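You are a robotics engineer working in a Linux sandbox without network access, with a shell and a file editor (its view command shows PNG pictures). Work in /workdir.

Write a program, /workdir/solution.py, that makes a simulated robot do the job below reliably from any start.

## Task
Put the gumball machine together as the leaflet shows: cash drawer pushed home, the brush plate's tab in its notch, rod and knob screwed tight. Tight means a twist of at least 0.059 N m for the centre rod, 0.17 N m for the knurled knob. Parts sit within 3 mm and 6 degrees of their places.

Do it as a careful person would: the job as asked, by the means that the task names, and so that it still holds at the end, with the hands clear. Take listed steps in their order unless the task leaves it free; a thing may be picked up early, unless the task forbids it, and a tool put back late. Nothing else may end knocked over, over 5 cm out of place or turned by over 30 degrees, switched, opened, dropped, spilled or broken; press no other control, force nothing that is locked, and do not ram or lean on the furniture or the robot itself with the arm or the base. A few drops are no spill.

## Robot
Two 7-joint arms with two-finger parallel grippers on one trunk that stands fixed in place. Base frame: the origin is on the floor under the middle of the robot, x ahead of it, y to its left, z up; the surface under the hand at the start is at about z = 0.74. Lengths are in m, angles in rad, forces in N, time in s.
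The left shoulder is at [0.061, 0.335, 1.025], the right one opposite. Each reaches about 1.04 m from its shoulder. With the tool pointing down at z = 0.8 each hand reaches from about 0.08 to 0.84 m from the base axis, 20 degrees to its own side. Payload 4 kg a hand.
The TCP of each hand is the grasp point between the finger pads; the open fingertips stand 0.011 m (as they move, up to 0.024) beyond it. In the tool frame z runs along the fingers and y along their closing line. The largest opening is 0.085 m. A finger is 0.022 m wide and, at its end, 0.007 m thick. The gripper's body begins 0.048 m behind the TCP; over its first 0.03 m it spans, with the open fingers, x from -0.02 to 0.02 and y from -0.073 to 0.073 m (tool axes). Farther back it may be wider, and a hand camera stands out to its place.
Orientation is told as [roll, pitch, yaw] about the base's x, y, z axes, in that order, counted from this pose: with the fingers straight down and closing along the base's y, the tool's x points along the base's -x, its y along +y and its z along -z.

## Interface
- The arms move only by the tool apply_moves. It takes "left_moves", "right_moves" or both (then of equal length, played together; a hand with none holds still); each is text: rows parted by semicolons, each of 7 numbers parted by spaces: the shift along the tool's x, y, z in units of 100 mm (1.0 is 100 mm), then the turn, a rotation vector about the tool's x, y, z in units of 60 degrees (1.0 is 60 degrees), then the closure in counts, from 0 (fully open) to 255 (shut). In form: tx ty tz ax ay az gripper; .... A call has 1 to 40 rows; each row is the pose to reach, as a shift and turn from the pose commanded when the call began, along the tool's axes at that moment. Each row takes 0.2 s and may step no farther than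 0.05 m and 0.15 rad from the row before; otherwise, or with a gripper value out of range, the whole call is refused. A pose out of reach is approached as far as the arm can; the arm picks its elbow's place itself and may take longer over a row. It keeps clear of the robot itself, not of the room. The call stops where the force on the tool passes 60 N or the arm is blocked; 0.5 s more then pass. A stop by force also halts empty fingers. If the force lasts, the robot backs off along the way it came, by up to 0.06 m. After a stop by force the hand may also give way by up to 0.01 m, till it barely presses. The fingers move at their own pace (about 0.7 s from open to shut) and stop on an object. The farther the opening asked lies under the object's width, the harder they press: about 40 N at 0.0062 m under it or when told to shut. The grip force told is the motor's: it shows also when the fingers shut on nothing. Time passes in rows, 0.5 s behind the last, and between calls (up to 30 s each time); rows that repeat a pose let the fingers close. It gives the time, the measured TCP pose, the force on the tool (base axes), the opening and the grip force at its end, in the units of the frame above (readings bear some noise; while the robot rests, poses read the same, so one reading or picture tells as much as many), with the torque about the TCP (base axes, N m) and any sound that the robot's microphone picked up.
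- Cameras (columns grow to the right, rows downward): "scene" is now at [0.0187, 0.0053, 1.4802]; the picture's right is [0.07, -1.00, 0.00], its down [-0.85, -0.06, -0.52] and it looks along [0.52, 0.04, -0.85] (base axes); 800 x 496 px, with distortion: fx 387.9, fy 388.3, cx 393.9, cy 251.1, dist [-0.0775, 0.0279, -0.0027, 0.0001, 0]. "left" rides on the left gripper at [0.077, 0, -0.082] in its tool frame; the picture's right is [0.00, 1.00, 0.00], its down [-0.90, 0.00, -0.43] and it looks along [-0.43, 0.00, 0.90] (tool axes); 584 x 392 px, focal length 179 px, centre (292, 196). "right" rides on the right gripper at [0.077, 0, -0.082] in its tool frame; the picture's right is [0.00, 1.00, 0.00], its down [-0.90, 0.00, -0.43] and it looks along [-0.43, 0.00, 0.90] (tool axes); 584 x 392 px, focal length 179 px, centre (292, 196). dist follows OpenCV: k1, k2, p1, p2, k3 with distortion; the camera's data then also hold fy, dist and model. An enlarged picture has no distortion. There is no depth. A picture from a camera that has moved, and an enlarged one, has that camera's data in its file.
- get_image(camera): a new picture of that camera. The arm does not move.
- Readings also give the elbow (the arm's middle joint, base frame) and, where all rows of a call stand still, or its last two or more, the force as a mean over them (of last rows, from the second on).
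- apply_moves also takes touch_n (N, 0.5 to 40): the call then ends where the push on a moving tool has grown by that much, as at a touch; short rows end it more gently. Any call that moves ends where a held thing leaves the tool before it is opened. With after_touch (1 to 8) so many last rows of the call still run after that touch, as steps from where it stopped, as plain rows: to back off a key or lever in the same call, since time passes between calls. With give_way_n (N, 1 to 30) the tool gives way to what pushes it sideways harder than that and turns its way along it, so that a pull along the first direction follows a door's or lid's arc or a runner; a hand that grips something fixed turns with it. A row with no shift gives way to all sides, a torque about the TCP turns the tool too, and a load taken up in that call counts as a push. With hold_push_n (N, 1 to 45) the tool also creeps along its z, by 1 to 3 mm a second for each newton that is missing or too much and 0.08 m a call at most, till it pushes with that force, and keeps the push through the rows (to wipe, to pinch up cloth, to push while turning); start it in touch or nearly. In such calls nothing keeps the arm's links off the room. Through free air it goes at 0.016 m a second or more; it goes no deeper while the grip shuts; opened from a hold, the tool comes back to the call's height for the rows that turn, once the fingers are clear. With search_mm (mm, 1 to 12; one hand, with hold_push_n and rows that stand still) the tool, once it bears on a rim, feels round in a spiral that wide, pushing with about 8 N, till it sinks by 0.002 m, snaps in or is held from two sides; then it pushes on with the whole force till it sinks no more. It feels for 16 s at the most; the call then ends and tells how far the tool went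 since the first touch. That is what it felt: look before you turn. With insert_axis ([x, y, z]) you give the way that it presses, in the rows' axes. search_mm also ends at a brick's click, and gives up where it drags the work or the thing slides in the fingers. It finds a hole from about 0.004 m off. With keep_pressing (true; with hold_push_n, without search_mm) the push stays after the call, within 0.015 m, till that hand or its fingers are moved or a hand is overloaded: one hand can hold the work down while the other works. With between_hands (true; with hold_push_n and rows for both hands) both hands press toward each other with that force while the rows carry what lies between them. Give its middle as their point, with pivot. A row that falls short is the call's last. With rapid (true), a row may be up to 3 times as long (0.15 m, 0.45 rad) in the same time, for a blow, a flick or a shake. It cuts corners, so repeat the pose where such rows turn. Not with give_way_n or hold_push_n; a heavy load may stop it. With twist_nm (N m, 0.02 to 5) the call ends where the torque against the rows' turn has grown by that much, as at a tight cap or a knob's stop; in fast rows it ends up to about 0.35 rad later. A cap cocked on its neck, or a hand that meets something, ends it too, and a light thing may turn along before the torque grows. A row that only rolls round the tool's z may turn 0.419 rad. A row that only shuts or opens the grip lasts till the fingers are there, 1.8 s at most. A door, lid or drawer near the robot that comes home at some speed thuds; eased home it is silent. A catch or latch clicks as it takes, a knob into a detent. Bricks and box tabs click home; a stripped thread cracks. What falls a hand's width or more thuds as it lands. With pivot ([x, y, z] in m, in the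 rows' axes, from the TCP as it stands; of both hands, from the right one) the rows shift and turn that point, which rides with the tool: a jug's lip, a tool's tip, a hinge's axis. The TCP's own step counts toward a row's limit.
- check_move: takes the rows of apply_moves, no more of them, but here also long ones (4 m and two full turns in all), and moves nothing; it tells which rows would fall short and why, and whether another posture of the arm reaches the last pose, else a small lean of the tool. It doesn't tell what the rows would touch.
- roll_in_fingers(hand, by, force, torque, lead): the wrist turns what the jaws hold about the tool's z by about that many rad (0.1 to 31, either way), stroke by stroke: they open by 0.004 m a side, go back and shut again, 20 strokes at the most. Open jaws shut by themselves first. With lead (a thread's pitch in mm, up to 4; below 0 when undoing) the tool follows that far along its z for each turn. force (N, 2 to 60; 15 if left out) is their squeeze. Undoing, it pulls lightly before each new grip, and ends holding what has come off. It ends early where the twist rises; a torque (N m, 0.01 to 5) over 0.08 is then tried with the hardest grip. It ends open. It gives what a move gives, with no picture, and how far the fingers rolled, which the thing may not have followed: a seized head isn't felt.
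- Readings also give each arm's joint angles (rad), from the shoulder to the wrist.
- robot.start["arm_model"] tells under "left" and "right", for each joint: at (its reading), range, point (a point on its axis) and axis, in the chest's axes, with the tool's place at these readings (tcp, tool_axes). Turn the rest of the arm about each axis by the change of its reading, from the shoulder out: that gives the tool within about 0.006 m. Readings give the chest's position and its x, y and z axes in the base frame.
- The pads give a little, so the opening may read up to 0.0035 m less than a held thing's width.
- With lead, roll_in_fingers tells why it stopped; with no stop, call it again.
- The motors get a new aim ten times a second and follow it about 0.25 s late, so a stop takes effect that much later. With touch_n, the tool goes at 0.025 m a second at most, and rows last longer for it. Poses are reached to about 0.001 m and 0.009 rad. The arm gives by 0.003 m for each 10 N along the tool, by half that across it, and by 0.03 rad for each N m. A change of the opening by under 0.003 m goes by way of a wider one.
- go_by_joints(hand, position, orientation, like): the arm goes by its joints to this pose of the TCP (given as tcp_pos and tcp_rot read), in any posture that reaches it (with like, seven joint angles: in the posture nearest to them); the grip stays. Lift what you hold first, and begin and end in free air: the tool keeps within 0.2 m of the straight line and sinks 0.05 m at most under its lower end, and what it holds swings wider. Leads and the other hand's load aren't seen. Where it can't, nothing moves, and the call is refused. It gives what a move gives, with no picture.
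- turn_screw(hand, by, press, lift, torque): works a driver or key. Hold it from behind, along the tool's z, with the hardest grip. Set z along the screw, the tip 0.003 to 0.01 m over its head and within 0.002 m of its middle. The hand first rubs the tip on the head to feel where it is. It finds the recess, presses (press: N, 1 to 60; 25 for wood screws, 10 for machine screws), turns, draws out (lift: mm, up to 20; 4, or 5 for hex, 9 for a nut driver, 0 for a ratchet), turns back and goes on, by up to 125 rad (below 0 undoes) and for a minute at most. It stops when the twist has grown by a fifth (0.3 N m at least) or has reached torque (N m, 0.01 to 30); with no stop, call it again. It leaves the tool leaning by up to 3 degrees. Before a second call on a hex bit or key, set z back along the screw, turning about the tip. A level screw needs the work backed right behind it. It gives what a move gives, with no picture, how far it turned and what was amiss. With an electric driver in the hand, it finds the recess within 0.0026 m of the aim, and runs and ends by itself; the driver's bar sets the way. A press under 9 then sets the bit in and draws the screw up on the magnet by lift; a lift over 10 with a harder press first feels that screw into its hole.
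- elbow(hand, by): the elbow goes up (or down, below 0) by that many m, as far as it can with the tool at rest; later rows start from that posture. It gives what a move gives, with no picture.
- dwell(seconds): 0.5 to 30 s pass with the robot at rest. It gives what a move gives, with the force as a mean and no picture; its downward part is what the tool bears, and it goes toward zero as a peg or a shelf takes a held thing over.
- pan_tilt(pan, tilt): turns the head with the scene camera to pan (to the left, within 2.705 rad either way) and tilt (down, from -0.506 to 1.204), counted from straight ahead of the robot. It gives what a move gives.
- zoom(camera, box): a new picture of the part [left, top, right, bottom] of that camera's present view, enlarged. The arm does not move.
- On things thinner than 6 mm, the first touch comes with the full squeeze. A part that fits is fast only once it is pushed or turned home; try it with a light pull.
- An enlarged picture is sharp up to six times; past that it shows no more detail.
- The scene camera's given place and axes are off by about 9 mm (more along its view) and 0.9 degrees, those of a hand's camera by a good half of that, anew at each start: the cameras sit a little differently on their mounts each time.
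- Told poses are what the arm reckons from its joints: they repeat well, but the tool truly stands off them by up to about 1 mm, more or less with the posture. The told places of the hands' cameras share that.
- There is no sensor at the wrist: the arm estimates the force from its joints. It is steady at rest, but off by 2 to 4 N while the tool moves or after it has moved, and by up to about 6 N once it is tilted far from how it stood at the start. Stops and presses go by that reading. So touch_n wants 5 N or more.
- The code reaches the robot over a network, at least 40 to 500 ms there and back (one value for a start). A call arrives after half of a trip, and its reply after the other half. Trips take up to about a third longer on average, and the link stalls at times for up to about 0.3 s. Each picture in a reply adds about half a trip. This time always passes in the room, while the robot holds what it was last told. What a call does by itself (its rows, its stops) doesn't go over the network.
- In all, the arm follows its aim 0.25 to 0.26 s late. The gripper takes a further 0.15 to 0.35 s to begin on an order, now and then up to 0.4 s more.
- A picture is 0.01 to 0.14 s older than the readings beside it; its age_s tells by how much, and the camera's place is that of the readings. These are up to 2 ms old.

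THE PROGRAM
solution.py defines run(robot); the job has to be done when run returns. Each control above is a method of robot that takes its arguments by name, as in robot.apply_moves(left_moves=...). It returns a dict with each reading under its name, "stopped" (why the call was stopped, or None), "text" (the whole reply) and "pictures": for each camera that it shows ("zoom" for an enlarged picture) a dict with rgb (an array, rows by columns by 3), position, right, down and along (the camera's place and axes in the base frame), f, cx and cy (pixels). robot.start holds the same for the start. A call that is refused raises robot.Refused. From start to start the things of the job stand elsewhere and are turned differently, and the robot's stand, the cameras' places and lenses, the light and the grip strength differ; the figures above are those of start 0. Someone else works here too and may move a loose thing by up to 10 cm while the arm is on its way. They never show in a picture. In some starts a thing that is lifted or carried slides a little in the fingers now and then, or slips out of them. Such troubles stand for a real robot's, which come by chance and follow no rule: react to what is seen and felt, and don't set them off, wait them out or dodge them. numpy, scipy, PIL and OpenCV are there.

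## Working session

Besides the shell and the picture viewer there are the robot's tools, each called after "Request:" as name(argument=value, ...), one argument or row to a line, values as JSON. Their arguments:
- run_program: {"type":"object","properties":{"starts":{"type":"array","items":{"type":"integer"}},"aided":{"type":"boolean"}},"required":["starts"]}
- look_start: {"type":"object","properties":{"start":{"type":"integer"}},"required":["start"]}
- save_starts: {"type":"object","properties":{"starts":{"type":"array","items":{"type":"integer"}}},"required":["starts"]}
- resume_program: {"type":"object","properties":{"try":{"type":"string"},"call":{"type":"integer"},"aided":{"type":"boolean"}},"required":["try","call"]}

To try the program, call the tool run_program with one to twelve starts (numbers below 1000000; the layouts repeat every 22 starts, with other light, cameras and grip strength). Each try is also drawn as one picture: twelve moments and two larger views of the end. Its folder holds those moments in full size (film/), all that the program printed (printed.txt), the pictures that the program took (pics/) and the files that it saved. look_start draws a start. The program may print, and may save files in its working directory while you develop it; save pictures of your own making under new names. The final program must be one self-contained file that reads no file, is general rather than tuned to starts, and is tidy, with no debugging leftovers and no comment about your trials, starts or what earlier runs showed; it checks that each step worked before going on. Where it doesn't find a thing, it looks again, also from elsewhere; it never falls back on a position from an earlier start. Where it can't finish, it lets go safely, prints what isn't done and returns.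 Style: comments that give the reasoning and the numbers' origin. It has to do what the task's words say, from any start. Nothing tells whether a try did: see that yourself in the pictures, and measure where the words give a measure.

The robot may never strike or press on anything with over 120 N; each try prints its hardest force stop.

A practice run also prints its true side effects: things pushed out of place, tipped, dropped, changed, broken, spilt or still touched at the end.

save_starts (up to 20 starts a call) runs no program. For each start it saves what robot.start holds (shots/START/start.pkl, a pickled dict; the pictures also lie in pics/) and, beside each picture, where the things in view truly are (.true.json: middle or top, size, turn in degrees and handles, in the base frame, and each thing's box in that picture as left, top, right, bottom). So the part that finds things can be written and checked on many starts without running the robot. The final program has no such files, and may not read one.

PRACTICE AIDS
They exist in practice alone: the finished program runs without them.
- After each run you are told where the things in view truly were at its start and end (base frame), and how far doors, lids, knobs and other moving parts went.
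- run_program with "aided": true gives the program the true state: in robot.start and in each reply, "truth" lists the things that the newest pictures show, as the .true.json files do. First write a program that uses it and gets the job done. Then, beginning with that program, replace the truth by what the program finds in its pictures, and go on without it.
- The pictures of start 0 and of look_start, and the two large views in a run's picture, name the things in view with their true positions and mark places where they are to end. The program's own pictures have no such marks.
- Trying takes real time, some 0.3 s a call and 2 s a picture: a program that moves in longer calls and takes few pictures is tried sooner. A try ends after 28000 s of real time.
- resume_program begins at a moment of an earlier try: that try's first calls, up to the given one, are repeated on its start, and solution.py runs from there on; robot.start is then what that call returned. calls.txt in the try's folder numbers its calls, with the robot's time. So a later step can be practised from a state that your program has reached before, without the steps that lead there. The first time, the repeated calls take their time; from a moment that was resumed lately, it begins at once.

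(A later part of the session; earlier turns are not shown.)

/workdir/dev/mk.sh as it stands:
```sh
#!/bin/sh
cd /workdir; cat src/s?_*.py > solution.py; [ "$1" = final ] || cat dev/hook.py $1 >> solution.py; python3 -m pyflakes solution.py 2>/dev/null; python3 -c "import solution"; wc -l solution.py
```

```bash
cd /workdir; cat src/s7*; cat dev/hook.py
```

```text
# ---------------------------------------------------------------- keeping track

SEARCH = ('body', 'block', 'lid', 'wheel', 'drawer', 'ring', 'plate', 'globe', 'knob')  # the plainest first
# A part matches by 0.35 to 0.8 in the scene camera and by 0.5 to 0.9 in a hand's, less in the
# shade of the fingers; other things seldom by more than 0.3.
FAINT, LIKELY, SURE = 0.2, 0.28, 0.4
# The views for measuring a camera's mount: turn, tilt, height over the part, shift to the side.
# Turns tell the camera's place, heights and tilts its direction. The last repeats the first.
ROUND = ((0, 0, 0.05, 0), (2, 0, 0.05, 0), (-2, 0, 0.05, 0), (0, 0, 0.19, 0.09), (0, 0, 0.19, -0.09),
         (0, 0.55, 0.06, 0), (0, 0, 0.05, 0))
MOUNT_UNITS = np.array([MM, MM, MM, 0.002, 0.002, 0.002])


def surroundings(shape, pose, margin):
    """Points that span the part and a margin round it."""
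    return (put(pose, shape.hull)[:, None] + margin * unit(np.arange(4) * np.pi / 2)).reshape(-1, 3)


class Scout:
    """Moves the arms about and knows where the things are."""

    def __init__(self, robot):
        self.robot = robot
        self.arms = [Arm(robot, side) for side in ('left', 'right')]
        self.things = {}            # name: frame
        self.mounted = []           # the parts that are on the machine
        self.doubted = set()        # the things that may no longer be at their frames
        self.fallen = set()         # those that may no longer stand level on the table
        self.missed = set()         # those that a hunt has not found
        self.mistaken = []          # names and frames that a closer look has ruled out
        self.close_ups = {}         # name: the arm and the view that it was last inspected with
        self.scene_mount = np.zeros(6)
        self.scene_error = 0.035    # how far the scene camera errs on the table, till it is measured
        self.scene_box = None
        self.furnishings = 0        # a mask of all that the head sees but the table and the parts
        self.planner = None

    def go(self, arm, goal):
        """Takes a hand to the goal, with the other out of the way. An empty hand travels above
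        all loose things, wherever they may have been put; a part is carried as low as it can be."""
        for other in self.arms:
            if other is not arm and not other.parked():
                self.travel(other, other.parking)
        self.travel(arm, goal)

    def travel(self, arm, goal):
        lumps = laden(arm.load, arm.held) if arm.load else hand_lumps(arm.opening)
        least = min(arm.pose[2], goal[2]) if arm.load else TABLE + 0.19
        stopped = arm.play(self.planner.route(arm, goal, lumps, without(self.things, arm.load), least))
        if stopped:
            arm.exit = [arm.in_reach(shifted(arm.pose, 0.08 * UP))]
            raise Setback(f'the {arm.side} arm was stopped: {stopped}')

    def park(self):
        for arm in self.arms:
            if not arm.parked():
                if self.planner:
                    self.travel(arm, arm.parking)
                else:       # the hands begin above everything
                    arm.move(np.r_[0.52, 0.3 * arm.sign, 1.12, 0, 0, 0], arm.parking)
            arm.untwist()

    def look_at(self, point, arms=None):
        """Takes a hand to where it sees this point from above. Returns its arm."""
        plan = best_of(self.planner.lookouts(point, self.things, arms))
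        if not plan:
            raise Setback('no hand can look at the machine', 'body')
        self.go(plan.arm, plan.grip)
        return plan.arm

    def pegged(self):
        """Whether the rod stands on its block, as it does at first."""
        if 'rod' not in self.things:
            return True
        rod = self.things['rod']
        return ('rod' not in self.fallen and abs(rod[2, 3] - TABLE - PEG) < MM
                and apart(rod, self.things.get('block', rod)) < 0.01)

    def over_machine(self, name, pose):
        """Whether a part at this frame is on the machine, or would fall onto it."""
        ground = SHAPES[name].ground(pose)
        return ground[2, 3] > TABLE + 0.06 and apart(ground, self.things['body']) < 0.1

    def note(self, name, pose):
        """Notes a thing's frame, and those of the things that ride on it."""
        if name == 'body' and name in self.things:
            change = pose @ np.linalg.inv(self.things[name])
            self.things.update({part: change @ self.things[part] for part in self.mounted})
        if name == 'block' and self.pegged():
            self.things['rod'] = moved(pose, np.r_[PEG * UP, 0, 0, 0])
        self.things[name] = pose

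    def doubt(self, name, dropped=None):
        """Has a thing looked for at the next survey. Till then it is steered round where it was,
        or under the frame that it has dropped from."""
        if name == 'rod' and self.pegged():
            self.doubted.add('block')
        if name in self.mounted:
            self.mounted.remove(name)
            dropped = self.things[name]
        if dropped is not None and name in ORDER:
            ground = SHAPES[name].ground(dropped)
            ground[2, 3] = TABLE + PEG * (apart(ground, self.things['block']) < 0.03)
            self.things[name] = landing_of(name, self.things['body']) if self.over_machine(name, dropped) else ground
            self.fallen.add(name)
        self.doubted.add(name)
        self.mistaken = [entry for entry in self.mistaken if entry[0] not in self.doubted]

    def scene_view(self):
        """An enlarged picture of the table from the head."""
        self.park()
        if not self.scene_box:
            self.robot.pan_tilt(pan=0.1, tilt=0.85)
            whole = self.robot.get_image(camera='scene')['pictures']['scene']
            top = CELLS[Table(View(whole, camera_of(whole), self.scene_mount), {}).top > 0]
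            top = top[norm(top[:, :2], axis=1) < 1.05]
            self.scene_box = zoom_box(whole, camera_of(whole), np.r_[top - 0.03 * UP, top + 0.1 * UP])
        picture = self.robot.zoom(camera='scene', box=self.scene_box)['pictures']['zoom']
        view = View(picture, camera_of(picture), self.scene_mount)
        view.blind = view.blind | self.furnishings
        return view

    def chart(self, view):
        table = Table(view, self.things)
        table.room -= self.scene_error
        self.planner = Planner(self.arms, table)

    def ruled_out(self, name, pose):
        middle = SHAPES[name].middle
        return any(name == other and norm(put(pose, middle) - put(place, middle)) < 0.015
                   for other, place in self.mistaken)

    def guesses(self, view, name, least):
        """The frames where this view shows the thing at least so well, the best first."""
        view.hide(without(self.things, name, *(self.mounted if name == 'body' else ['rod'] * (name == 'block'))))
        found = [entry for rest in SHAPES[name].rests[:None if name in self.fallen else 1]
                 for entry in candidates(view, name, self.planner.table, rest)]
        return [pose for match, pose in sorted(found, key=lambda entry: -entry[0])
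                if match > least and not self.ruled_out(name, pose)][:3]

    def sightings(self, view, name):
        """Where the head sees a thing, unless that is where it is known to be; the best first."""
        shape, known, match = SHAPES[name], self.things.get(name), 0
        if name == 'rod' and (self.pegged() or name not in self.doubted):
            return []       # too thin for the head to watch
        if name in self.fallen and name in self.doubted:
            return [known] * bool(self.over_machine(name, known)) + self.guesses(view, name, LIKELY)
        if known is not None:
            view.focus(known, self.things)
            match = view.match(shape, settle_on(view, shape, known, 0.003 + self.scene_error))[0]
        return self.guesses(view, name, max(LIKELY, match + 0.1)) if match < SURE else []

    def survey(self):
        """Looks over the table. What is new, has moved or is in doubt is then inspected by a hand."""
        view = self.scene_view()
        self.chart(view)
        self.doubted |= set(SEARCH) - set(self.things)
        known, news = dict(self.things), {}
        for name in (*SEARCH, 'rod'):
            news[name] = [] if name in self.mounted else self.sightings(view, name)
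            if news[name]:
                self.note(name, news[name][0])
        if not any(news.values()) and not self.doubted:
            # While all parts are accounted for, the rest can be told from them.
            if not self.scene_error:
                rest = largest((view.colours['other'] > 0.5) & (view.cover(self.things, 8) == 0))
                self.furnishings = cv2.dilate(rest.astype(np.uint8), np.ones((7, 7), np.uint8))
            return
        self.chart(view)
        for name, poses in news.items():
            if poses and not any(self.inspect(name, pose) for pose in poses):
                if name in known:
                    self.note(name, known[name])
                else:
                    del self.things[name]
            if name in self.doubted:
                self.hunt(name)
        self.chart(view)

    def inspect(self, name, guess):
        """Has a hand look at the thing from above. Returns whether it is there."""
        if self.ruled_out(name, guess):
            return False
        pose = self.measure_fallen(name, guess) if name in self.fallen else self.measure(name, guess)
        if pose is None:
            self.mistaken.append((name, guess))
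            return False
        self.note(name, pose)
        self.doubted.discard(name)
        self.missed.discard(name)
        # A part that stands on its thread may be held by it, and is not lifted off again.
        if name in THREAD and self.over_machine(name, pose) and lean_of(pose) < LEVEL:
            landing = landing_of(name, self.things['body'])
            if apart(pose, landing) < 0.003 and pose[2, 3] < landing[2, 3] + 0.002:
                self.mounted.append(name)
                self.fallen.discard(name)
        return True

    def measure(self, name, guess):
        """The frame of a thing that stands level near the guess, or None."""
        # Under the globe the body hardly shows, but the machine's top marks its axis as well.
        mark = next((top for top in ('lid', 'ring', 'globe') if name == 'body' and top in self.mounted), name)
        shape, aim = (SHAPES[name], guess) if mark == name else (MOUNTED[mark], seat_of(mark, guess))
        span = 0.012 + self.scene_error
        for plan in self.planner.lookouts(put(aim, shape.height * UP), self.things):
            self.go(plan.arm, plan.grip)
            view = plan.arm.view(surroundings(shape, aim, span))
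            view.focus(aim, without(self.things, name, *self.mounted))
            pose = locate(view, shape, aim, span, settle_on if plan.arm.calibrated else at_any_height)
            if view.match(shape, pose)[0] < SURE:
                break
            if mark in ('body', 'plate'):
                pose = front_of(view, pose) if mark == 'body' else turned_to_fit(view, shape, pose)
            if pose is not None:
                self.close_ups[mark] = (plan.arm, view)
                return upright(pose[:2, 3], yaw_of(pose if mark == name else guess), guess[2, 3])
        return None

    def propped(self, view, name, pose):
        """The frame of a fallen part, with another lean if it is round or has something to lean on."""
        shape = SHAPES[name]
        if shape.ball and lying(pose):
            return view.fit(shape, pose, np.r_[SLIDE, LIFT, np.c_[np.zeros((2, 3)), pose[:3, :2].T]], (4, 2.5, 1.5, 0.8))
        if all(apart(shape.ground(pose), place) > shape.spread(pose) + SHAPES[other].radius
               for other, place in without(self.things, name).items()):
            return pose
        return loosened(view, shape, pose)

    def measure_fallen(self, name, guess):
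        """The frame of a part that lies in any way near the guess, or None."""
        shape, ground = SHAPES[name], SHAPES[name].ground(guess)
        size = max(shape.radius, shape.height / 2)
        # In a wider search, any long edge nearby would outweigh a small part.
        span, reach = min(0.03, 0.8 * size), size + 0.03
        # From a little in front of it, its sides show as well.
        for plan in self.planner.lookouts(put(ground, shape.middle) - 0.04 * unit(0.0), self.things)[:1]:
            self.go(plan.arm, plan.grip)
            view = plan.arm.view(put(ground, corners(-reach, reach, -reach, reach, 0, shape.height)))
            view.hide(around(self.things, name, ground))
            pose = view.best(shape, (self.propped(view, name, locate(view, shape, ground @ rest, span))
                                     for rest in shape.rests))
            match, shown = view.match(shape, pose)
            # The straight edges of cartons and leaflet match a rod fairly well, but have table on one side
            # at most. A part at the table's edge still has more than that.
            bare = view.bareness(shape, pose, without(self.things, name))
            if match > SURE and shown > 0.6 and bare > (0.75 if name == 'rod' else 0.5):
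                return turned_to_fit(view, shape, pose) if name == 'plate' else pose
        return None

    def hunt(self, name):
        """Looks with the hands for a thing: where it was, and from there all over the table."""
        spots = CELLS[::50, ::50][self.planner.table.top[::50, ::50] > -0.04]
        if name in self.things:
            if self.inspect(name, self.things[name]):
                return
            self.fallen |= {name} & set(ORDER)
            start = self.things[name][:3, 3]
        else:       # what the head has never seen is most likely behind the body
            start = self.things['body'][:3, 3] * [1.15, 1.15, 1] if 'body' in self.things else spots.mean(axis=0)
        for spot in sorted(spots, key=lambda spot: norm(spot - start)):
            for plan in self.planner.lookouts(spot, self.things)[:1]:
                self.go(plan.arm, plan.grip)
                view = plan.arm.view(spot + corners(-0.15, 0.15, -0.15, 0.15, 0, 0))
                if any(self.inspect(name, pose) for pose in self.guesses(view, name, LIKELY)):
                    return
        if name in self.missed:
            raise GiveUp(f'the {name} is nowhere on the table')
        self.missed.add(name)
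        raise Setback(f'the {name} is not to be found', name)

    def calibrate(self, arm):
        """Measures the mount of a hand's camera: only the true one lets views from all round
        agree on where a part stands."""
        def poses_for(name):
            top = put(self.things[name], SHAPES[name].height * UP)
            azimuth = arm.azimuth(top)
            poses = [shifted(look_pose(top, azimuth + turn, tilt, height), side * unit(azimuth + np.pi / 2))
                     for turn, tilt, height, side in ROUND]
            return [pose for pose in map(arm.in_reach, poses)
                    if self.planner.price(arm, [pose], hand_lumps(0.085), self.things) < 0.25 + abs(pose[4])]

        def merit(name):
            return len(poses_for(name)) - 8 * abs(norm(self.things[name][:2, 3] - arm.shoulder[:2]) - 0.52)

        name = max(('body', 'wheel', 'ring', 'drawer', 'lid', 'plate'), key=merit)
        shape, part, views, seen = SHAPES[name], self.things[name], [], []
        for pose in poses_for(name):
            self.go(arm, pose)
            views.append(arm.view(surroundings(shape, part, 0.02)))
            views[-1].focus(part, self.things)
            seen.append(at_any_height(views[-1], shape, part, 0.021))
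            if views[-1].match(shape, seen[-1])[0] < SURE:
                raise Setback(f'the {name} is no longer where it was', name)
        mount, freedom = arm.mount, np.r_[SLIDE, TURN[:shape.period > 0]] * [MM, MM, MM, 0.02, 0.02, 0.02]

        def misses(x):
            for view in views:
                view.remount(mount + x[:6] * MOUNT_UNITS)
            return [view.misses(moved(part, x[6:] @ freedom), edges) for view, edges in zip(views, snapped)]

        for tolerance in (5, 0.5, 0.25):
            snapped = [view.snap(shape, pose, 0.8 * MM) for view, pose in zip(views, seen)]
            x = solve(lambda x: np.concatenate(misses(x)), 6 + len(freedom), tolerance)
            worst = max(np.median(abs(miss)) if len(miss) else np.inf for miss in misses(x))
            mount, part = mount + x[:6] * MOUNT_UNITS, moved(part, x[6:] @ freedom)
            seen = [view.fit(shape, part, np.r_[SLIDE, LIFT], (1.5, 0.8)) for view in views]
        if len(views) < 4 or worst > 0.6:
            raise Setback(f'the views of the {arm.side} camera disagree', name)
        arm.mount, arm.calibrated = mount, True
        self.close_ups[name] = (arm, views[-1])
        for name, (other, view) in self.close_ups.items():
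            if other is arm and name in self.things:
                view.remount(mount)
                self.note(name, settle_on(view, SHAPES[name], self.things[name], 0.015))

    def calibrate_scene(self):
        """Measures the mount of the scene camera on the things that the hands have measured."""
        view, pairs = self.scene_view(), []
        for name in SEARCH:
            view.hide({})
            seen = settle_on(view, SHAPES[name], self.things[name], self.scene_error)
            if view.match(SHAPES[name], seen)[0] > SURE:
                pairs.append((self.things[name], view.snap(SHAPES[name], seen, 2 * MM)))
        if len(pairs) < 4:
            raise Setback('the head sees too few of the parts')

        def misses(x):
            view.remount(self.scene_mount + x * MOUNT_UNITS)
            # The weight keeps the pull toward the told mount in proportion to the hands' errors.
            return 0.1 * np.concatenate([view.misses(pose, edges) for pose, edges in pairs])

        for tolerance in (2, 0.3, 0.1):
            self.scene_mount = self.scene_mount + solve(misses, 6, tolerance) * MOUNT_UNITS
        self.scene_error = 0.0


# ======== DEV HOOK
import time as _t, pickle as _p, traceback as _tb
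np.set_printoptions(precision=1, suppress=True, linewidth=200)
_TR = {}; _STATES = {}; _LOG = []; _S = dict(n=0, clock=0, t0=_t.time())
def _tpose(t):
    n = t['name'].split()[-1]; y = np.radians(t['yaw']); c = np.array(t['centre'])
    c = c + {'body': .006, 'plate': .0027}.get(n, 0) * unit(y + np.pi / 2)
    return upright(c, y, t['foot_top_z'][0])
def _err(name, pose):
    t = _TR.get(name)
    if not t: return ''
    T = _tpose(t); per = SHAPES[name].period
    return 'err %s%s tt%s' % ((pose - T)[:3, 3] * 1000, ' y%.1f' % np.degrees(wrap(yaw_of(pose) - yaw_of(T), per)) if per else '', t.get('tilt'))
def _say(*a): print('[%d %.0fs]' % (_S['n'], _S['clock']), *a)
class _Robot:
    def __init__(s, r): s.r = r; s.start = r.start; s.Refused = r.Refused
    def __getattr__(s, k):
        def call(**kw):
            rep = getattr(s.r, k)(**kw); _S['n'] += 1; _S['clock'] = rep.get('clock', _S['clock']); _S['rep'] = rep
            for t in rep.get('truth') or []:
                nm = t['name'].split()[-1]; old = _TR.get(nm); _TR[nm] = t
                if old and nm in SHAPES and nm not in _S.setdefault('handled', set()) and not any(a.load == nm for a in _S['job'].arms) and norm(np.subtract(old['centre'], t['centre'])) > .003:
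                    _say('  MOVED', nm, np.subtract(t['centre'], old['centre']) * 1000, 'yaw', t['yaw'] - old['yaw'], 'tilt', t.get('tilt'))
                if k == 'zoom' and not any(a.load == nm for a in _S['job'].arms): _S.setdefault('handled', set()).discard(nm)
            for a in _S['job'].arms if 'job' in _S else []:
                if a.load: _S.setdefault('handled', set()).update([a.load] + (_S['job'].mounted if a.load == 'body' else []))
            for sd in ('left', 'right'):
                j = np.array(rep.get(sd + '_joint angles', [0, 0, 0, 1, 0, 1, 0]))
                if (j[5] < .3 or abs(j[4]) > 2 or abs(j[6]) > 2.9 or j[5] > 1.98 or abs(j[2]) > 1.2) and norm(j - _S.get(sd, 0)) > .2: _say('  JOINTS', sd, np.round(j, 2).tolist(), 'elbow', rep[sd + '_elbow']); _S[sd] = j
            snd = [l for l in rep['text'].split('\n') if 'sound' in l.lower() or 'microphone' in l.lower()]
            if snd or rep.get('stopped') and 'as much as was asked' not in rep['stopped'] and 'twist' not in rep['stopped']: _say('  !', k, rep.get('stopped'), snd)
            if 'job' in _S:
                j = _S['job']
                _STATES[_S['n']] = _p.dumps(({a: b for a, b in vars(j).items() if a not in ('robot', 'arms', 'planner', 'close_ups', 'failures')},
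                    [{a: b for a, b in vars(m).items() if a not in ('robot', 'whole_picture')} for m in j.arms]))
            if k == 'zoom':
                pic = rep['pictures']['zoom']; _S['pic'] = _S['n']
                _LOG.append(dict(n=_S['n'], cam=kw['camera'], truth=rep.get('truth'), pic={**{a: b for a, b in pic.items() if a != 'rgb'}}))
            return rep
        return call
def _wrap(cls, name, after=None, before=None):
    old = getattr(cls, name)
    def new(self, *a, **k):
        if before: before(self, *a, **k)
        r = old(self, *a, **k)
        if after: after(self, r, *a, **k)
        return r
    setattr(cls, name, new)
def _viewed(arm, v, pts):
    _LOG[-1].update(told=v.told, mount=arm.mount.copy(), tool=arm.tool.copy(), opening=arm.opening, load=arm.load, held=arm.held, things=dict(_S['job'].things), why=_tb.extract_stack()[-3].name)
_wrap(Arm, 'view', _viewed)
def _matched(v, r, shape, pose):
    why = _tb.extract_stack()[-3].name
    if why in ('candidates', 'sightings', 'calibrate_scene', 'locate'): return
    name = [n for d in (SHAPES, MOUNTED) for n, s in d.items() if s.hull is shape.hull][0]
    _LOG[-1].setdefault('fits', []).append((name, shape.hull is not SHAPES[name].hull, pose))
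    if why != 'calibrate' or r[0] < .5: _say(' ', why, name, 'm %.2f/%.2f' % r, 'lean %.1f' % np.degrees(lean_of(pose)), _err(name, pose))
_wrap(View, 'match', _matched)
_wrap(Job, 'calibrate', lambda j, r, arm: _say('calibrated', arm.side, arm.mount * 1000))
_wrap(Job, 'calibrate_scene', lambda j, r: _say('scene', j.scene_mount * 1000, '|', ' '.join('%s %s' % (n, _err(n, T)[4:].split(' tt')[0]) for n, T in j.things.items())))
_wrap(Job, 'grasp', lambda j, r, n, p: _say('  opening %.1f' % (p.arm.opening * 1000)), lambda j, n, p: _say('GRASP', n, p.arm.side, 'h %.2f t %.2f cost %.2f' % (p.grip[3], p.grip[4], p.cost)))
_wrap(Job, 'lower', lambda j, r, arm, g, *u, **k: _say('  lowered short %.1f' % (r * 1000), 'off', ((arm.tool @ arm.held) - g)[:2, 3] * 1000, 'F', np.array(_S['rep'][arm.side + '_ft_force'])))
_wrap(Arm, 'press', lambda a, r, *x, **k: _say('  pressed, foot z %.1f' % (((a.tool @ a.held)[2, 3] - TABLE) * 1000)))
_wrap(Job, 'drawer_gap', lambda j, r, arm: _say('  gap %.1f' % (r * 1000)))
_wrap(Job, 'set_aside', None, lambda j, n, l, s: _say('ASIDE', n))
_wrap(Job, 'shift_body', None, lambda j, s: _say('SLIDE', (s - j.things['body'])[:2, 3] * 1000))
_wrap(Job, 'inspect', lambda j, r, n, g: (not r or n in ('body', 'plate')) and _say('  inspected', n, r, _err(n, j.things[n]) if r else ''))
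_wrap(Job, 'put_back', None, lambda j, a: _say('PUT BACK', a.load))
_wrap(Job, 'doubt', None, lambda j, n, d=None: _say('DOUBT', n, '' if d is None else 'dropped from %s' % (d[:3, 3] * 1000)))
def _fallen(j, r, n, g):
    t = _TR.get(n, {})
    _say('  fallen', n, None if r is None else 'mid %s lean %.1f' % (put(r, SHAPES[n].middle) * 1000, np.degrees(lean_of(r))), 'true', np.array(t.get('centre', [0])) * 1000, t.get('tilt'))
_wrap(Job, 'measure_fallen', _fallen)
def _inhand(j, r, arm):
    _say('  held: grip point at', put(arm.held, np.array(GRIPS[arm.load].point)) * 1000, 'lean %.1f' % np.degrees(lean_of(arm.tool @ arm.held)))
_wrap(Job, 'look_in_hand', _inhand)
_wrap(Job, 'hunt', None, lambda j, n: _say('HUNT', n))
_wrap(Arm, 'roll', lambda a, r, *x: _say('  rolled', r, 'z %.1f' % ((a.real[2] - TABLE) * 1000)))
_wrap(Job, '__init__', lambda j, r, rb: _S.update(job=j))
_run = run
def run(robot):
    try: _run(_Robot(robot))
    except Exception: print(_tb.format_exc())
    _p.dump(_LOG, open('log.pkl', 'wb')); _p.dump(_STATES, open('states.pkl', 'wb'))
    _say('END real %.0fs cpu %.0fs' % (_t.time() - _S['t0'], _t.process_time()))

def _resume(robot, run, n, **given):
    """A job in the state that it had after call n (a zoom) of that run."""
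    import glob, os
    d = '/workdir/runs/' + run; L = _p.load(open(d + '/log.pkl', 'rb'))
    files = sorted(glob.glob(d + '/pics/*_zoom.png'), key=lambda f: int(f.split('/')[-1].split('_')[0]))
    st = _p.load(open('/workdir/shots/0/start.pkl', 'rb'))
    r = _Robot(robot); _S['n'] = n
    r.start = dict(robot.start); r.start['pictures'] = {c: robot.get_image(camera=c)['pictures'][c] for c in ('left', 'right')}
    job = Job(r)
    if os.path.exists(d + '/states.pkl'):
        a, b = _p.loads(_p.load(open(d + '/states.pkl', 'rb'))[n]); vars(job).update(a)
        for arm, x in zip(job.arms, b): vars(arm).update(x); arm.read(robot.start)
    else:
        for arm in job.arms:
            e = [e for e in L if e['cam'] == arm.side and e['n'] <= n][-1]
            arm.mount, arm.calibrated = e['mount'], True
            if e['n'] == n: arm.load, arm.held, job.things = e['load'], e['held'], dict(e['things'])
            arm.closure = 255 if arm.load else int(np.clip(round((0.0853 - arm.opening) / 0.000335), 0, 255))
            if norm(arm.pose[:3] - arm.parking[:3]) < .005: arm.pose = arm.parking
        line = [l for l in open(d + '/printed.txt') if ' scene [' in l][0]
        job.scene_mount = np.array(line.split('scene [')[1].split(']')[0].split(), float) / 1000; job.scene_error = 0.; job.site = job.things['body']
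    vars(job).update(given)
    sc = [(e, f) for e, f in zip(L, files) if e['cam'] == 'scene' and e['n'] <= n]
    if sc:
        e, f = sc[-1]; pic = dict(e['pic'], rgb=cv2.imread(f)[:, :, ::-1].copy())
        job.chart(View(pic, camera_of(pic), job.scene_mount))
    return job
def _dev(f):
    def run(robot):
        try: f(robot)
        except Exception: print(_tb.format_exc())
        _p.dump(_LOG, open('log.pkl', 'wb')); _p.dump(_STATES, open('states.pkl', 'wb'))
        _say('END real %.0fs cpu %.0fs' % (_t.time() - _S['t0'], _t.process_time()))
    return run
```

```bash
cd /workdir; ls runs | tail -30; grep -n "roll" runs/049_start19/calls.txt | cut -c1-400; echo; grep -n "roll" runs/049_start14/calls.txt | cut -c1-400; cat runs/049_start14/printed.txt
```

```text
041_start52
041_start67
041_start68
041_start69
042_start49
043_start49
044_start49
045_start50
046_start50
047_start46
047_start49
047_start51
047_start52
048_start46
048_start49
048_start51
048_start52
049_start12
049_start13
049_start14
049_start15
049_start16
049_start17
049_start18
049_start19
049_start20
049_start21
050_start19
051_start14
051_start15
217:217 531.9 s roll_in_fingers
218:218 592.4 s roll_in_fingers
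219:219 645.6 s roll_in_fingers
220:220 657.9 s roll_in_fingers
343:343 948.2 s roll_in_fingers
344:344 1009.0 s roll_in_fingers
345:345 1066.3 s roll_in_fingers
346:346 1068.4 s roll_in_fingers
347:347 1070.6 s roll_in_fingers
348:348 1072.7 s roll_in_fingers
349:349 1074.8 s roll_in_fingers
350:350 1077.0 s roll_in_fingers
351:351 1079.1 s roll_in_fingers
352:352 1081.2 s roll_in_fingers
353:353 1083.3 s roll_in_fingers
354:354 1085.4 s roll_in_fingers

336:336 803.6 s roll_in_fingers
337:337 864.5 s roll_in_fingers
338:338 917.5 s roll_in_fingers
339:339 929.4 s roll_in_fingers
467:467 1260.9 s roll_in_fingers
468:468 1322.4 s roll_in_fingers
469:469 1389.8 s roll_in_fingers
470:470 1410.0 s roll_in_fingers
471:471 1424.2 s roll_in_fingers
472:472 1455.3 s roll_in_fingers
473:473 1527.8 s roll_in_fingers
474:474 1595.9 s roll_in_fingers
475:475 1657.4 s roll_in_fingers
Trying again: the drawer does not go home.
Trying again: the drawer does not go home.
Trying again: the drawer does not go home.
Trying again: the drawer does not go home.
Trying again: the knob sits askew in the fingers.
Trying again: the knob does not get tight.
Trying again: the knob is stuck.
Trying again: the knob has slipped out of the fingers.
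Trying again: the knob is stuck.
Trying again: the knob is stuck.
Trying again: the knob is stuck.
Trying again: the knob is stuck.
Trying again: the knob is stuck.
Trying again: the knob is stuck.
Trying again: the knob is stuck.
Giving up: too many steps have failed. Not done: knob.
```

```bash
cd /workdir; cat dev/mkres.sh; cat dev/x9.py | head -60; cat dev/ed.py; cat dev/t10.py; for r in runs/050* runs/052* runs/053*; do echo $r; cat $r/printed.txt | cut -c1-900 | head -60; done
```

```text
#!/bin/sh
# dev/mkres.sh RUN CALL [extra.py] : resume job.work() from that call
cd /workdir; cat > dev/_res.py <<F
@_dev
def run(robot):
    job=_resume(robot,'$1',$2)
    try: job.work(); print('put together')
    except GiveUp as e: print('Giving up',e); job.retire()
F
sh dev/mk.sh "$3 dev/_res.py"
def _probe(job, arm, tag):
    _S['rep0'] = _S['rep']; rep = job.robot.get_image(camera='scene'); t = _TR['body']; rep = _S['rep0']
    _say('   ', tag, 'hand-cmd', (arm.real - arm.pose)[:3] * 1000, 'op %.1f' % (arm.opening * 1000), 'F', np.array(rep[arm.side + '_ft_force']), 'body', np.array(t['centre']) * 1000, 'tilt', t.get('tilt'), 'yaw', t['yaw'])
_TESTS = [(90, 6), (90, 6), (90, 0), (90, 9), (55, 6), (55, 6), (0, 6), (0, 6)]
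def _shift(self, site):
    for i, (off, lift) in enumerate(_TESTS):
        body = self.things['body']; way = yaw_of(body) - np.pi / 2; way += np.pi * (np.cos(way) > 0) + np.pi * (i % 2)
        shift = 0.05 * unit(way); arm = self.arms[1]; az = arm.azimuth(body[:3, 3])
        heading = az + wrap(way + np.radians(off) - az, np.pi)
        self.grasp('body', Plan(0, arm, grip_pose('body', body, heading, 0), None))
        _say('TEST off', off, 'lift', lift, 'way %.0f' % np.degrees(way), 'from', np.array(_TR['body']['centre']) * 1000, 'by', shift * 1000)
        start = arm.pose; end = shifted(start, shift)
        arm.move(shifted(start, lift * MM * UP), speed=.03)
        for s in (.5, 1):
            arm.move(shifted(start + s * (end - start), lift * MM * UP), speed=.03); _probe(self, arm, 'way %.2f' % s)
        arm.move(end, speed=.03)
        self.let_go(arm); _probe(self, arm, 'left')
        self.note('body', _tpose(_TR['body']))
    raise GiveUp('test')
Job.shift_body = _shift
Job.retire = lambda s: None
import glob
def sub(a,b,cnt=1):
    hits=[f for f in sorted(glob.glob('/workdir/src/s?_*.py')) if a in open(f).read()]
    n=sum(open(f).read().count(a) for f in hits)
    assert n>=1 and (cnt==0 or n==cnt),(n,a)
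    for f in hits:
        s=open(f).read(); open(f,'w').write(s.replace(a,b))
def cut(a,b,new):
    """replace from a up to (not including) b"""
    hits=[f for f in sorted(glob.glob('/workdir/src/s?_*.py')) if a in open(f).read()]
    assert len(hits)==1,(hits,a); s=open(hits[0]).read(); assert s.count(a)==1,a; i=s.index(a); j=s.index(b,i+1) if b else len(s)
    open(hits[0],'w').write(s[:i]+new+s[j:])
exec(open('/workdir/dev/lv.py').read())
class R: Refused=RuntimeError; start=pickle.load(open('/workdir/shots/0/start.pkl','rb'))
def state(run,n):
    job=Job(R); L=load(run); S=pickle.load(open('/workdir/runs/'+run+'/states.pkl','rb'))
    a,b=pickle.loads(S[n]); vars(job).update(a)
    for arm,x in zip(job.arms,b): vars(arm).update(x)
    e=[e for k,e in L.items() if e['cam']=='scene' and k<=n][-1]
    v,pic=view_of(e,job.scene_mount); job.chart(v)
    return job,L
if sys.argv[0].endswith('t10.py'):
    job,L=state(sys.argv[1],int(sys.argv[2])); name=sys.argv[3]; P=job.planner; th=job.things; part=th[name]
    np.set_printoptions(precision=2)
    print({k:v[:2,3] for k,v in th.items()},part[:3,2])
    for arm in job.arms:
        for pose in grip_poses(name,part,arm.azimuth(part[:3,3]),np.inf):
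            poses = [pose, backed(pose, BACK / 2), backed(pose, BACK), shifted(pose, rise_of(name, part) * UP)]
            sw=along(poses,np.r_[hand_lumps(GRIPS[name].opening), hand_lumps(GRIPS[name].width)])
            over = sw[..., 2] - sw[..., 4] - TABLE - 0.005 * (sw[..., 4] > 0.015)
            if over.min()>-.02: print(arm.side,pose,[int(arm.reaches(p)) for p in poses],'gap %.3f room %.3f over %.4f'%(gaps(sw,around(th,name,part)).min(),P.room(sw).min(),over.min()))
    print(P.aside(name,th,np.zeros((0,5)),th['body']))
runs/050_start19
clock: 948.2
left_tcp_pos: [0.5271, 0.151, 1.0052]
left_tcp_rot: [-0.007, -0.003, 1.325]
left_ft_force: [-0.5, 0.2, 1.3]
left_mean force: [-0.65, 0.13, 1.46]
left_torque: [-0.09, -0.23, 0.05]
left_opening: 0.0377
left_grip_force: 0.0
left_joint angles: [0.084, 0.529, -0.476, 1.342, 0.246, 1.319, 1.255]
left_elbow: [0.2702, 0.319, 1.389]
right_tcp_pos: [0.67, -0.3219, 1.2391]
right_tcp_rot: [-0.009, 0.702, 3.135]
right_ft_force: [0.2, -1.2, -0.6]
right_mean force: [0.21, -1.12, -0.58]
right_torque: [0.03, -0.04, 0.08]
right_opening: 0.0462
right_grip_force: 0.1
right_joint angles: [0.003, 0.237, -0.014, 1.203, 0.01, 1.002, -0.021]
right_elbow: [0.1592, -0.3348, 1.4341]
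chest position: [0.0001, 0.0001, 1.025]
chest axes: [[1.0, 0.0, 0.0], [0.0, 1.0, 0.0], [0.0, 0.0, 1.0]]
head pan, tilt: [0.099, 0.852]
hardest press of base, trunk or arm so far: 41 N
fingers rolled: 13.998
strokes: 6
---- 14 0.26
clock: 1009.0
left_tcp_pos: [0.5278, 0.1506, 1.0054]
left_tcp_rot: [-0.007, -0.009, -0.12]
left_ft_force: [-0.8, 0.9, 0.6]
left_mean force: [-0.82, 0.91, 0.65]
left_torque: [-0.24, -0.21, -0.05]
left_opening: 0.0377
left_grip_force: 0.1
left_joint angles: [-0.106, 0.62, -0.845, 1.335, 0.457, 1.374, 2.534]
left_elbow: [0.2981, 0.3629, 1.3701]
right_tcp_pos: [0.67, -0.3219, 1.2391]
right_tcp_rot: [-0.009, 0.702, 3.135]
right_ft_force: [0.7, 0.2, -0.9]
right_mean force: [0.63, 0.19, -0.83]
right_torque: [-0.24, -0.03, -0.08]
right_opening: 0.0462
right_grip_force: 0.1
right_joint angles: [0.003, 0.237, -0.014, 1.203, 0.01, 1.002, -0.021]
right_elbow: [0.1592, -0.3348, 1.4341]
chest position: [0.0001, 0.0001, 1.025]
chest axes: [[1.0, 0.0, 0.0], [0.0, 1.0, 0.0], [0.0, 0.0, 1.0]]
head pan, tilt: [0.099, 0.852]
hardest press of base, trunk or arm so far: 41 N
fingers rolled: 13.998
strokes: 6
{'stopped': None, 'clock': 1009.0, 'head pan, tilt': [0.099, 0.852], 'hardest press of base, trunk or arm so far': '41 N', 'fingers rolled': 13.998, 'strokes': 6}
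---- 14 0.26
clock: 1066.3
left_tcp_pos: [0.5269, 0.1508, 1.012]
left_tcp_rot: [-0.017, 0.0, 0.063]
left_ft_force: [-0.1, 0.9, 1.0]
left_mean force: [-0.35, 1.15, 2.46]
left_torque: [-0.25, -0.04, 0.01]
left_opening: 0.0
runs/052*
runs/053*cat: 'runs/052*/printed.txt': No such file or directory
cat: 'runs/053*/printed.txt': No such file or directory
```

```bash
cd /workdir; sed -n 52,200p runs/050_start19/printed.txt | grep -v "^right\|^chest\|^head\|elbow" | cut -c1-600; for r in runs/04[678]_* ; do echo $r; grep -h "rolled" $r/printed.txt | cut -c1-100 | tr '\n' '|'; echo; done
```

```text
{'stopped': None, 'clock': 1009.0, 'head pan, tilt': [0.099, 0.852], 'hardest press of base, trunk or arm so far': '41 N', 'fingers rolled': 13.998, 'strokes': 6}
---- 14 0.26
clock: 1066.3
left_tcp_pos: [0.5269, 0.1508, 1.012]
left_tcp_rot: [-0.017, 0.0, 0.063]
left_ft_force: [-0.1, 0.9, 1.0]
left_mean force: [-0.35, 1.15, 2.46]
left_torque: [-0.25, -0.04, 0.01]
left_opening: 0.0
left_grip_force: 21.9
left_joint angles: [-0.08, 0.592, -0.773, 1.321, 0.394, 1.377, 2.403]
hardest press of base, trunk or arm so far: 41 N
fingers rolled: 9.25
strokes: 4
stopped: the grip shut on nothing
{'stopped': 'the grip shut on nothing', 'clock': 1066.3, 'head pan, tilt': [0.099, 0.852], 'hardest press of base, trunk or arm so far': '41 N', 'fingers rolled': 9.25, 'strokes': 4}
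---- 14 0.26
clock: 1068.4
left_tcp_pos: [0.5269, 0.1508, 1.012]
left_tcp_rot: [-0.017, 0.0, 0.063]
left_ft_force: [-0.3, 1.0, 0.9]
left_mean force: [-0.28, 1.01, 0.84]
left_torque: [-0.26, -0.07, -0.01]
left_opening: 0.0
left_grip_force: 21.9
left_joint angles: [-0.08, 0.592, -0.773, 1.321, 0.394, 1.375, 2.403]
hardest press of base, trunk or arm so far: 41 N
fingers rolled: 0.0
strokes: 0
stopped: the jaws are shut, and hold nothing
{'stopped': 'the jaws are shut, and hold nothing', 'clock': 1068.4, 'head pan, tilt': [0.099, 0.852], 'hardest press of base, trunk or arm so far': '41 N', 'fingers rolled': 0.0, 'strokes': 0}
runs/046_start50
[398 1088s]   rolled (13.998, False) z 262.7|[399 1150s]   rolled (13.998, False) z 262.1|[400 1225s]   rolled (10.158, True) z 260.9|[401 1238s]   rolled (0.017, True) z 260.9|
runs/047_start46

runs/047_start49

runs/047_start51

runs/047_start52

runs/048_start46
[198 495s]   rolled (13.998, False) z 206.5|[199 555s]   rolled (13.998, False) z 205.4|[200 625s]   rolled (9.617, True) z 204.7|[201 636s]   rolled (0.0, True) z 204.8|[307 893s]   rolled (13.998, False) z 264.0|[308 955s]   rolled (13.998, False) z 262.7|[309 1021s]   rolled (9.529, False) z 261.7|[310 1038s]   rolled (0.646, True) z 261.6|[311 1050s]   rolled (0.017, True) z 261.5|
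runs/048_start49
[205 520s]   rolled (13.998, False) z 208.5|[206 580s]   rolled (13.998, False) z 207.2|[207 634s]   rolled (9.111, True) z 205.8|[208 663s]   rolled (1.012, True) z 206.2|[209 674s]   rolled (0.017, True) z 206.5|[315 939s]   rolled (13.998, False) z 263.2|[316 1001s]   rolled (13.998, False) z 261.8|[317 1078s]   rolled (9.721, False) z 261.9|[318 1091s]   rolled (0.297, True) z 262.0|[319 1103s]   rolled (0.035, True) z 262.1|
runs/048_start51
[244 596s]   rolled (13.998, False) z 205.6|[245 656s]   rolled (13.998, False) z 203.8|[246 717s]   rolled (9.617, True) z 203.4|[247 728s]   rolled (0.017, True) z 203.5|[371 1022s]   rolled (13.998, False) z 262.9|[372 1083s]   rolled (13.963, False) z 260.6|[373 1150s]   rolled (9.547, False) z 258.5|[374 1168s]   rolled (0.82, True) z 258.4|[375 1180s]   rolled (0.035, True) z 258.5|
runs/048_start52
[190 472s]   rolled (13.998, False) z 207.9|[191 532s]   rolled (13.998, False) z 206.4|[192 593s]   rolled (9.617, True) z 206.1|[193 604s]   rolled (0.017, True) z 206.2|[282 834s]   rolled (13.998, False) z 263.4|[283 895s]   rolled (13.963, False) z 262.5|[284 961s]   rolled (9.547, False) z 260.8|[285 976s]   rolled (0.489, True) z 260.6|[286 988s]   rolled (0.035, True) z 260.7|
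```

```bash
cd /workdir; grep -h "! roll" runs/*/printed.txt | sed 's/^\[[0-9 s]*\]//' | sort | uniq -c | sort -rn | cut -c1-330 | head -30; grep -rh "twist" runs/*/printed.txt | sed 's/^\[[0-9 s]*\]//' | cut -c1-330 | sort | uniq -c | sort -rn | head; sed -n 455,480p runs/049_start14/calls.txt; cat dev/_res.py; ls runs/049_start14
```

```text
      4    ! roll_in_fingers it turns too hard, or the strokes slip, at about 0.20 N m []
      2    ! roll_in_fingers it turns too hard, or the strokes slip, at about 0.24 N m []
      2    ! roll_in_fingers it turns too hard, or the strokes slip, at about 0.19 N m []
      1    ! roll_in_fingers it turns too hard, or the strokes slip, at about 0.23 N m []
      1    ! roll_in_fingers it turns too hard, or the strokes slip, at about 0.22 N m []
      1    ! roll_in_fingers it turns too hard, or the strokes slip, at about 0.21 N m []
      1 the twist at the wrist rose to the torque asked for
      1 0.32 -52.0 [0.972, 0.991] -111.0 fingers rolled: 0.035 | strokes: 2 | stopped: the twist at the wrist rose to the torque asked for
      1 0.25 -32.0 [0.972, 0.991] -111.0 fingers rolled: 0.035 | strokes: 2 | stopped: the twist at the wrist rose to the torque asked for
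      1 0.25 -20.0 [0.972, 0.991] -111.0 fingers rolled: 0.035 | strokes: 2 | stopped: the twist at the wrist rose to the torque asked for
      1 0.24 -108.0 [0.844, 0.979] -110.0 fingers rolled: 0.017 | strokes: 2 | stopped: the twist at the wrist rose to the torque asked for
      1 0.18 -108.0 [0.844, 0.979] -110.0 fingers rolled: 0.0 | strokes: 2 | stopped: the twist at the wrist rose to the torque asked for
      1 0.14 -107.0 [0.844, 0.979] -110.0 fingers rolled: 0.0 | strokes: 2 | stopped: the twist at the wrist rose to the torque asked for
      1 0.1 -108.0 [0.844, 0.979] -110.0 fingers rolled: 0.0 | strokes: 2 | stopped: the twist at the wrist rose to the torque asked for
      1 0.1 -107.0 [0.844, 0.979] -110.0 fingers rolled: 0.017 | strokes: 2 | stopped: the twist at the wrist rose to the torque asked for
      1    fingers rolled: 1.588 | strokes: 4 | stopped: the twist at the wrist rose to the torque asked for
455 1177.8 s zoom
456 1179.0 s apply_moves
457 1182.7 s apply_moves
458 1184.6 s apply_moves
459 1186.1 s apply_moves
460 1192.6 s apply_moves
461 1193.9 s dwell
462 1194.2 s zoom
463 1195.9 s dwell
464 1196.1 s zoom
465 1197.7 s apply_moves
466 1199.7 s apply_moves
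467 1260.9 s roll_in_fingers
468 1322.4 s roll_in_fingers
469 1389.8 s roll_in_fingers
470 1410.0 s roll_in_fingers
471 1424.2 s roll_in_fingers
472 1455.3 s roll_in_fingers
473 1527.8 s roll_in_fingers
474 1595.9 s roll_in_fingers
475 1657.4 s roll_in_fingers
476 1658.8 s apply_moves
477 1662.2 s apply_moves
478 1665.2 s apply_moves
479 1665.5 s zoom
480 1671.3 s apply_moves
@_dev
def run(robot):
    job=_resume(robot,'039_start50',334)
    try: job.work(); print('put together')
    except GiveUp as e: print('Giving up',e); job.retire()
calls.txt
film
film.png
pics
printed.txt
solution.py
```

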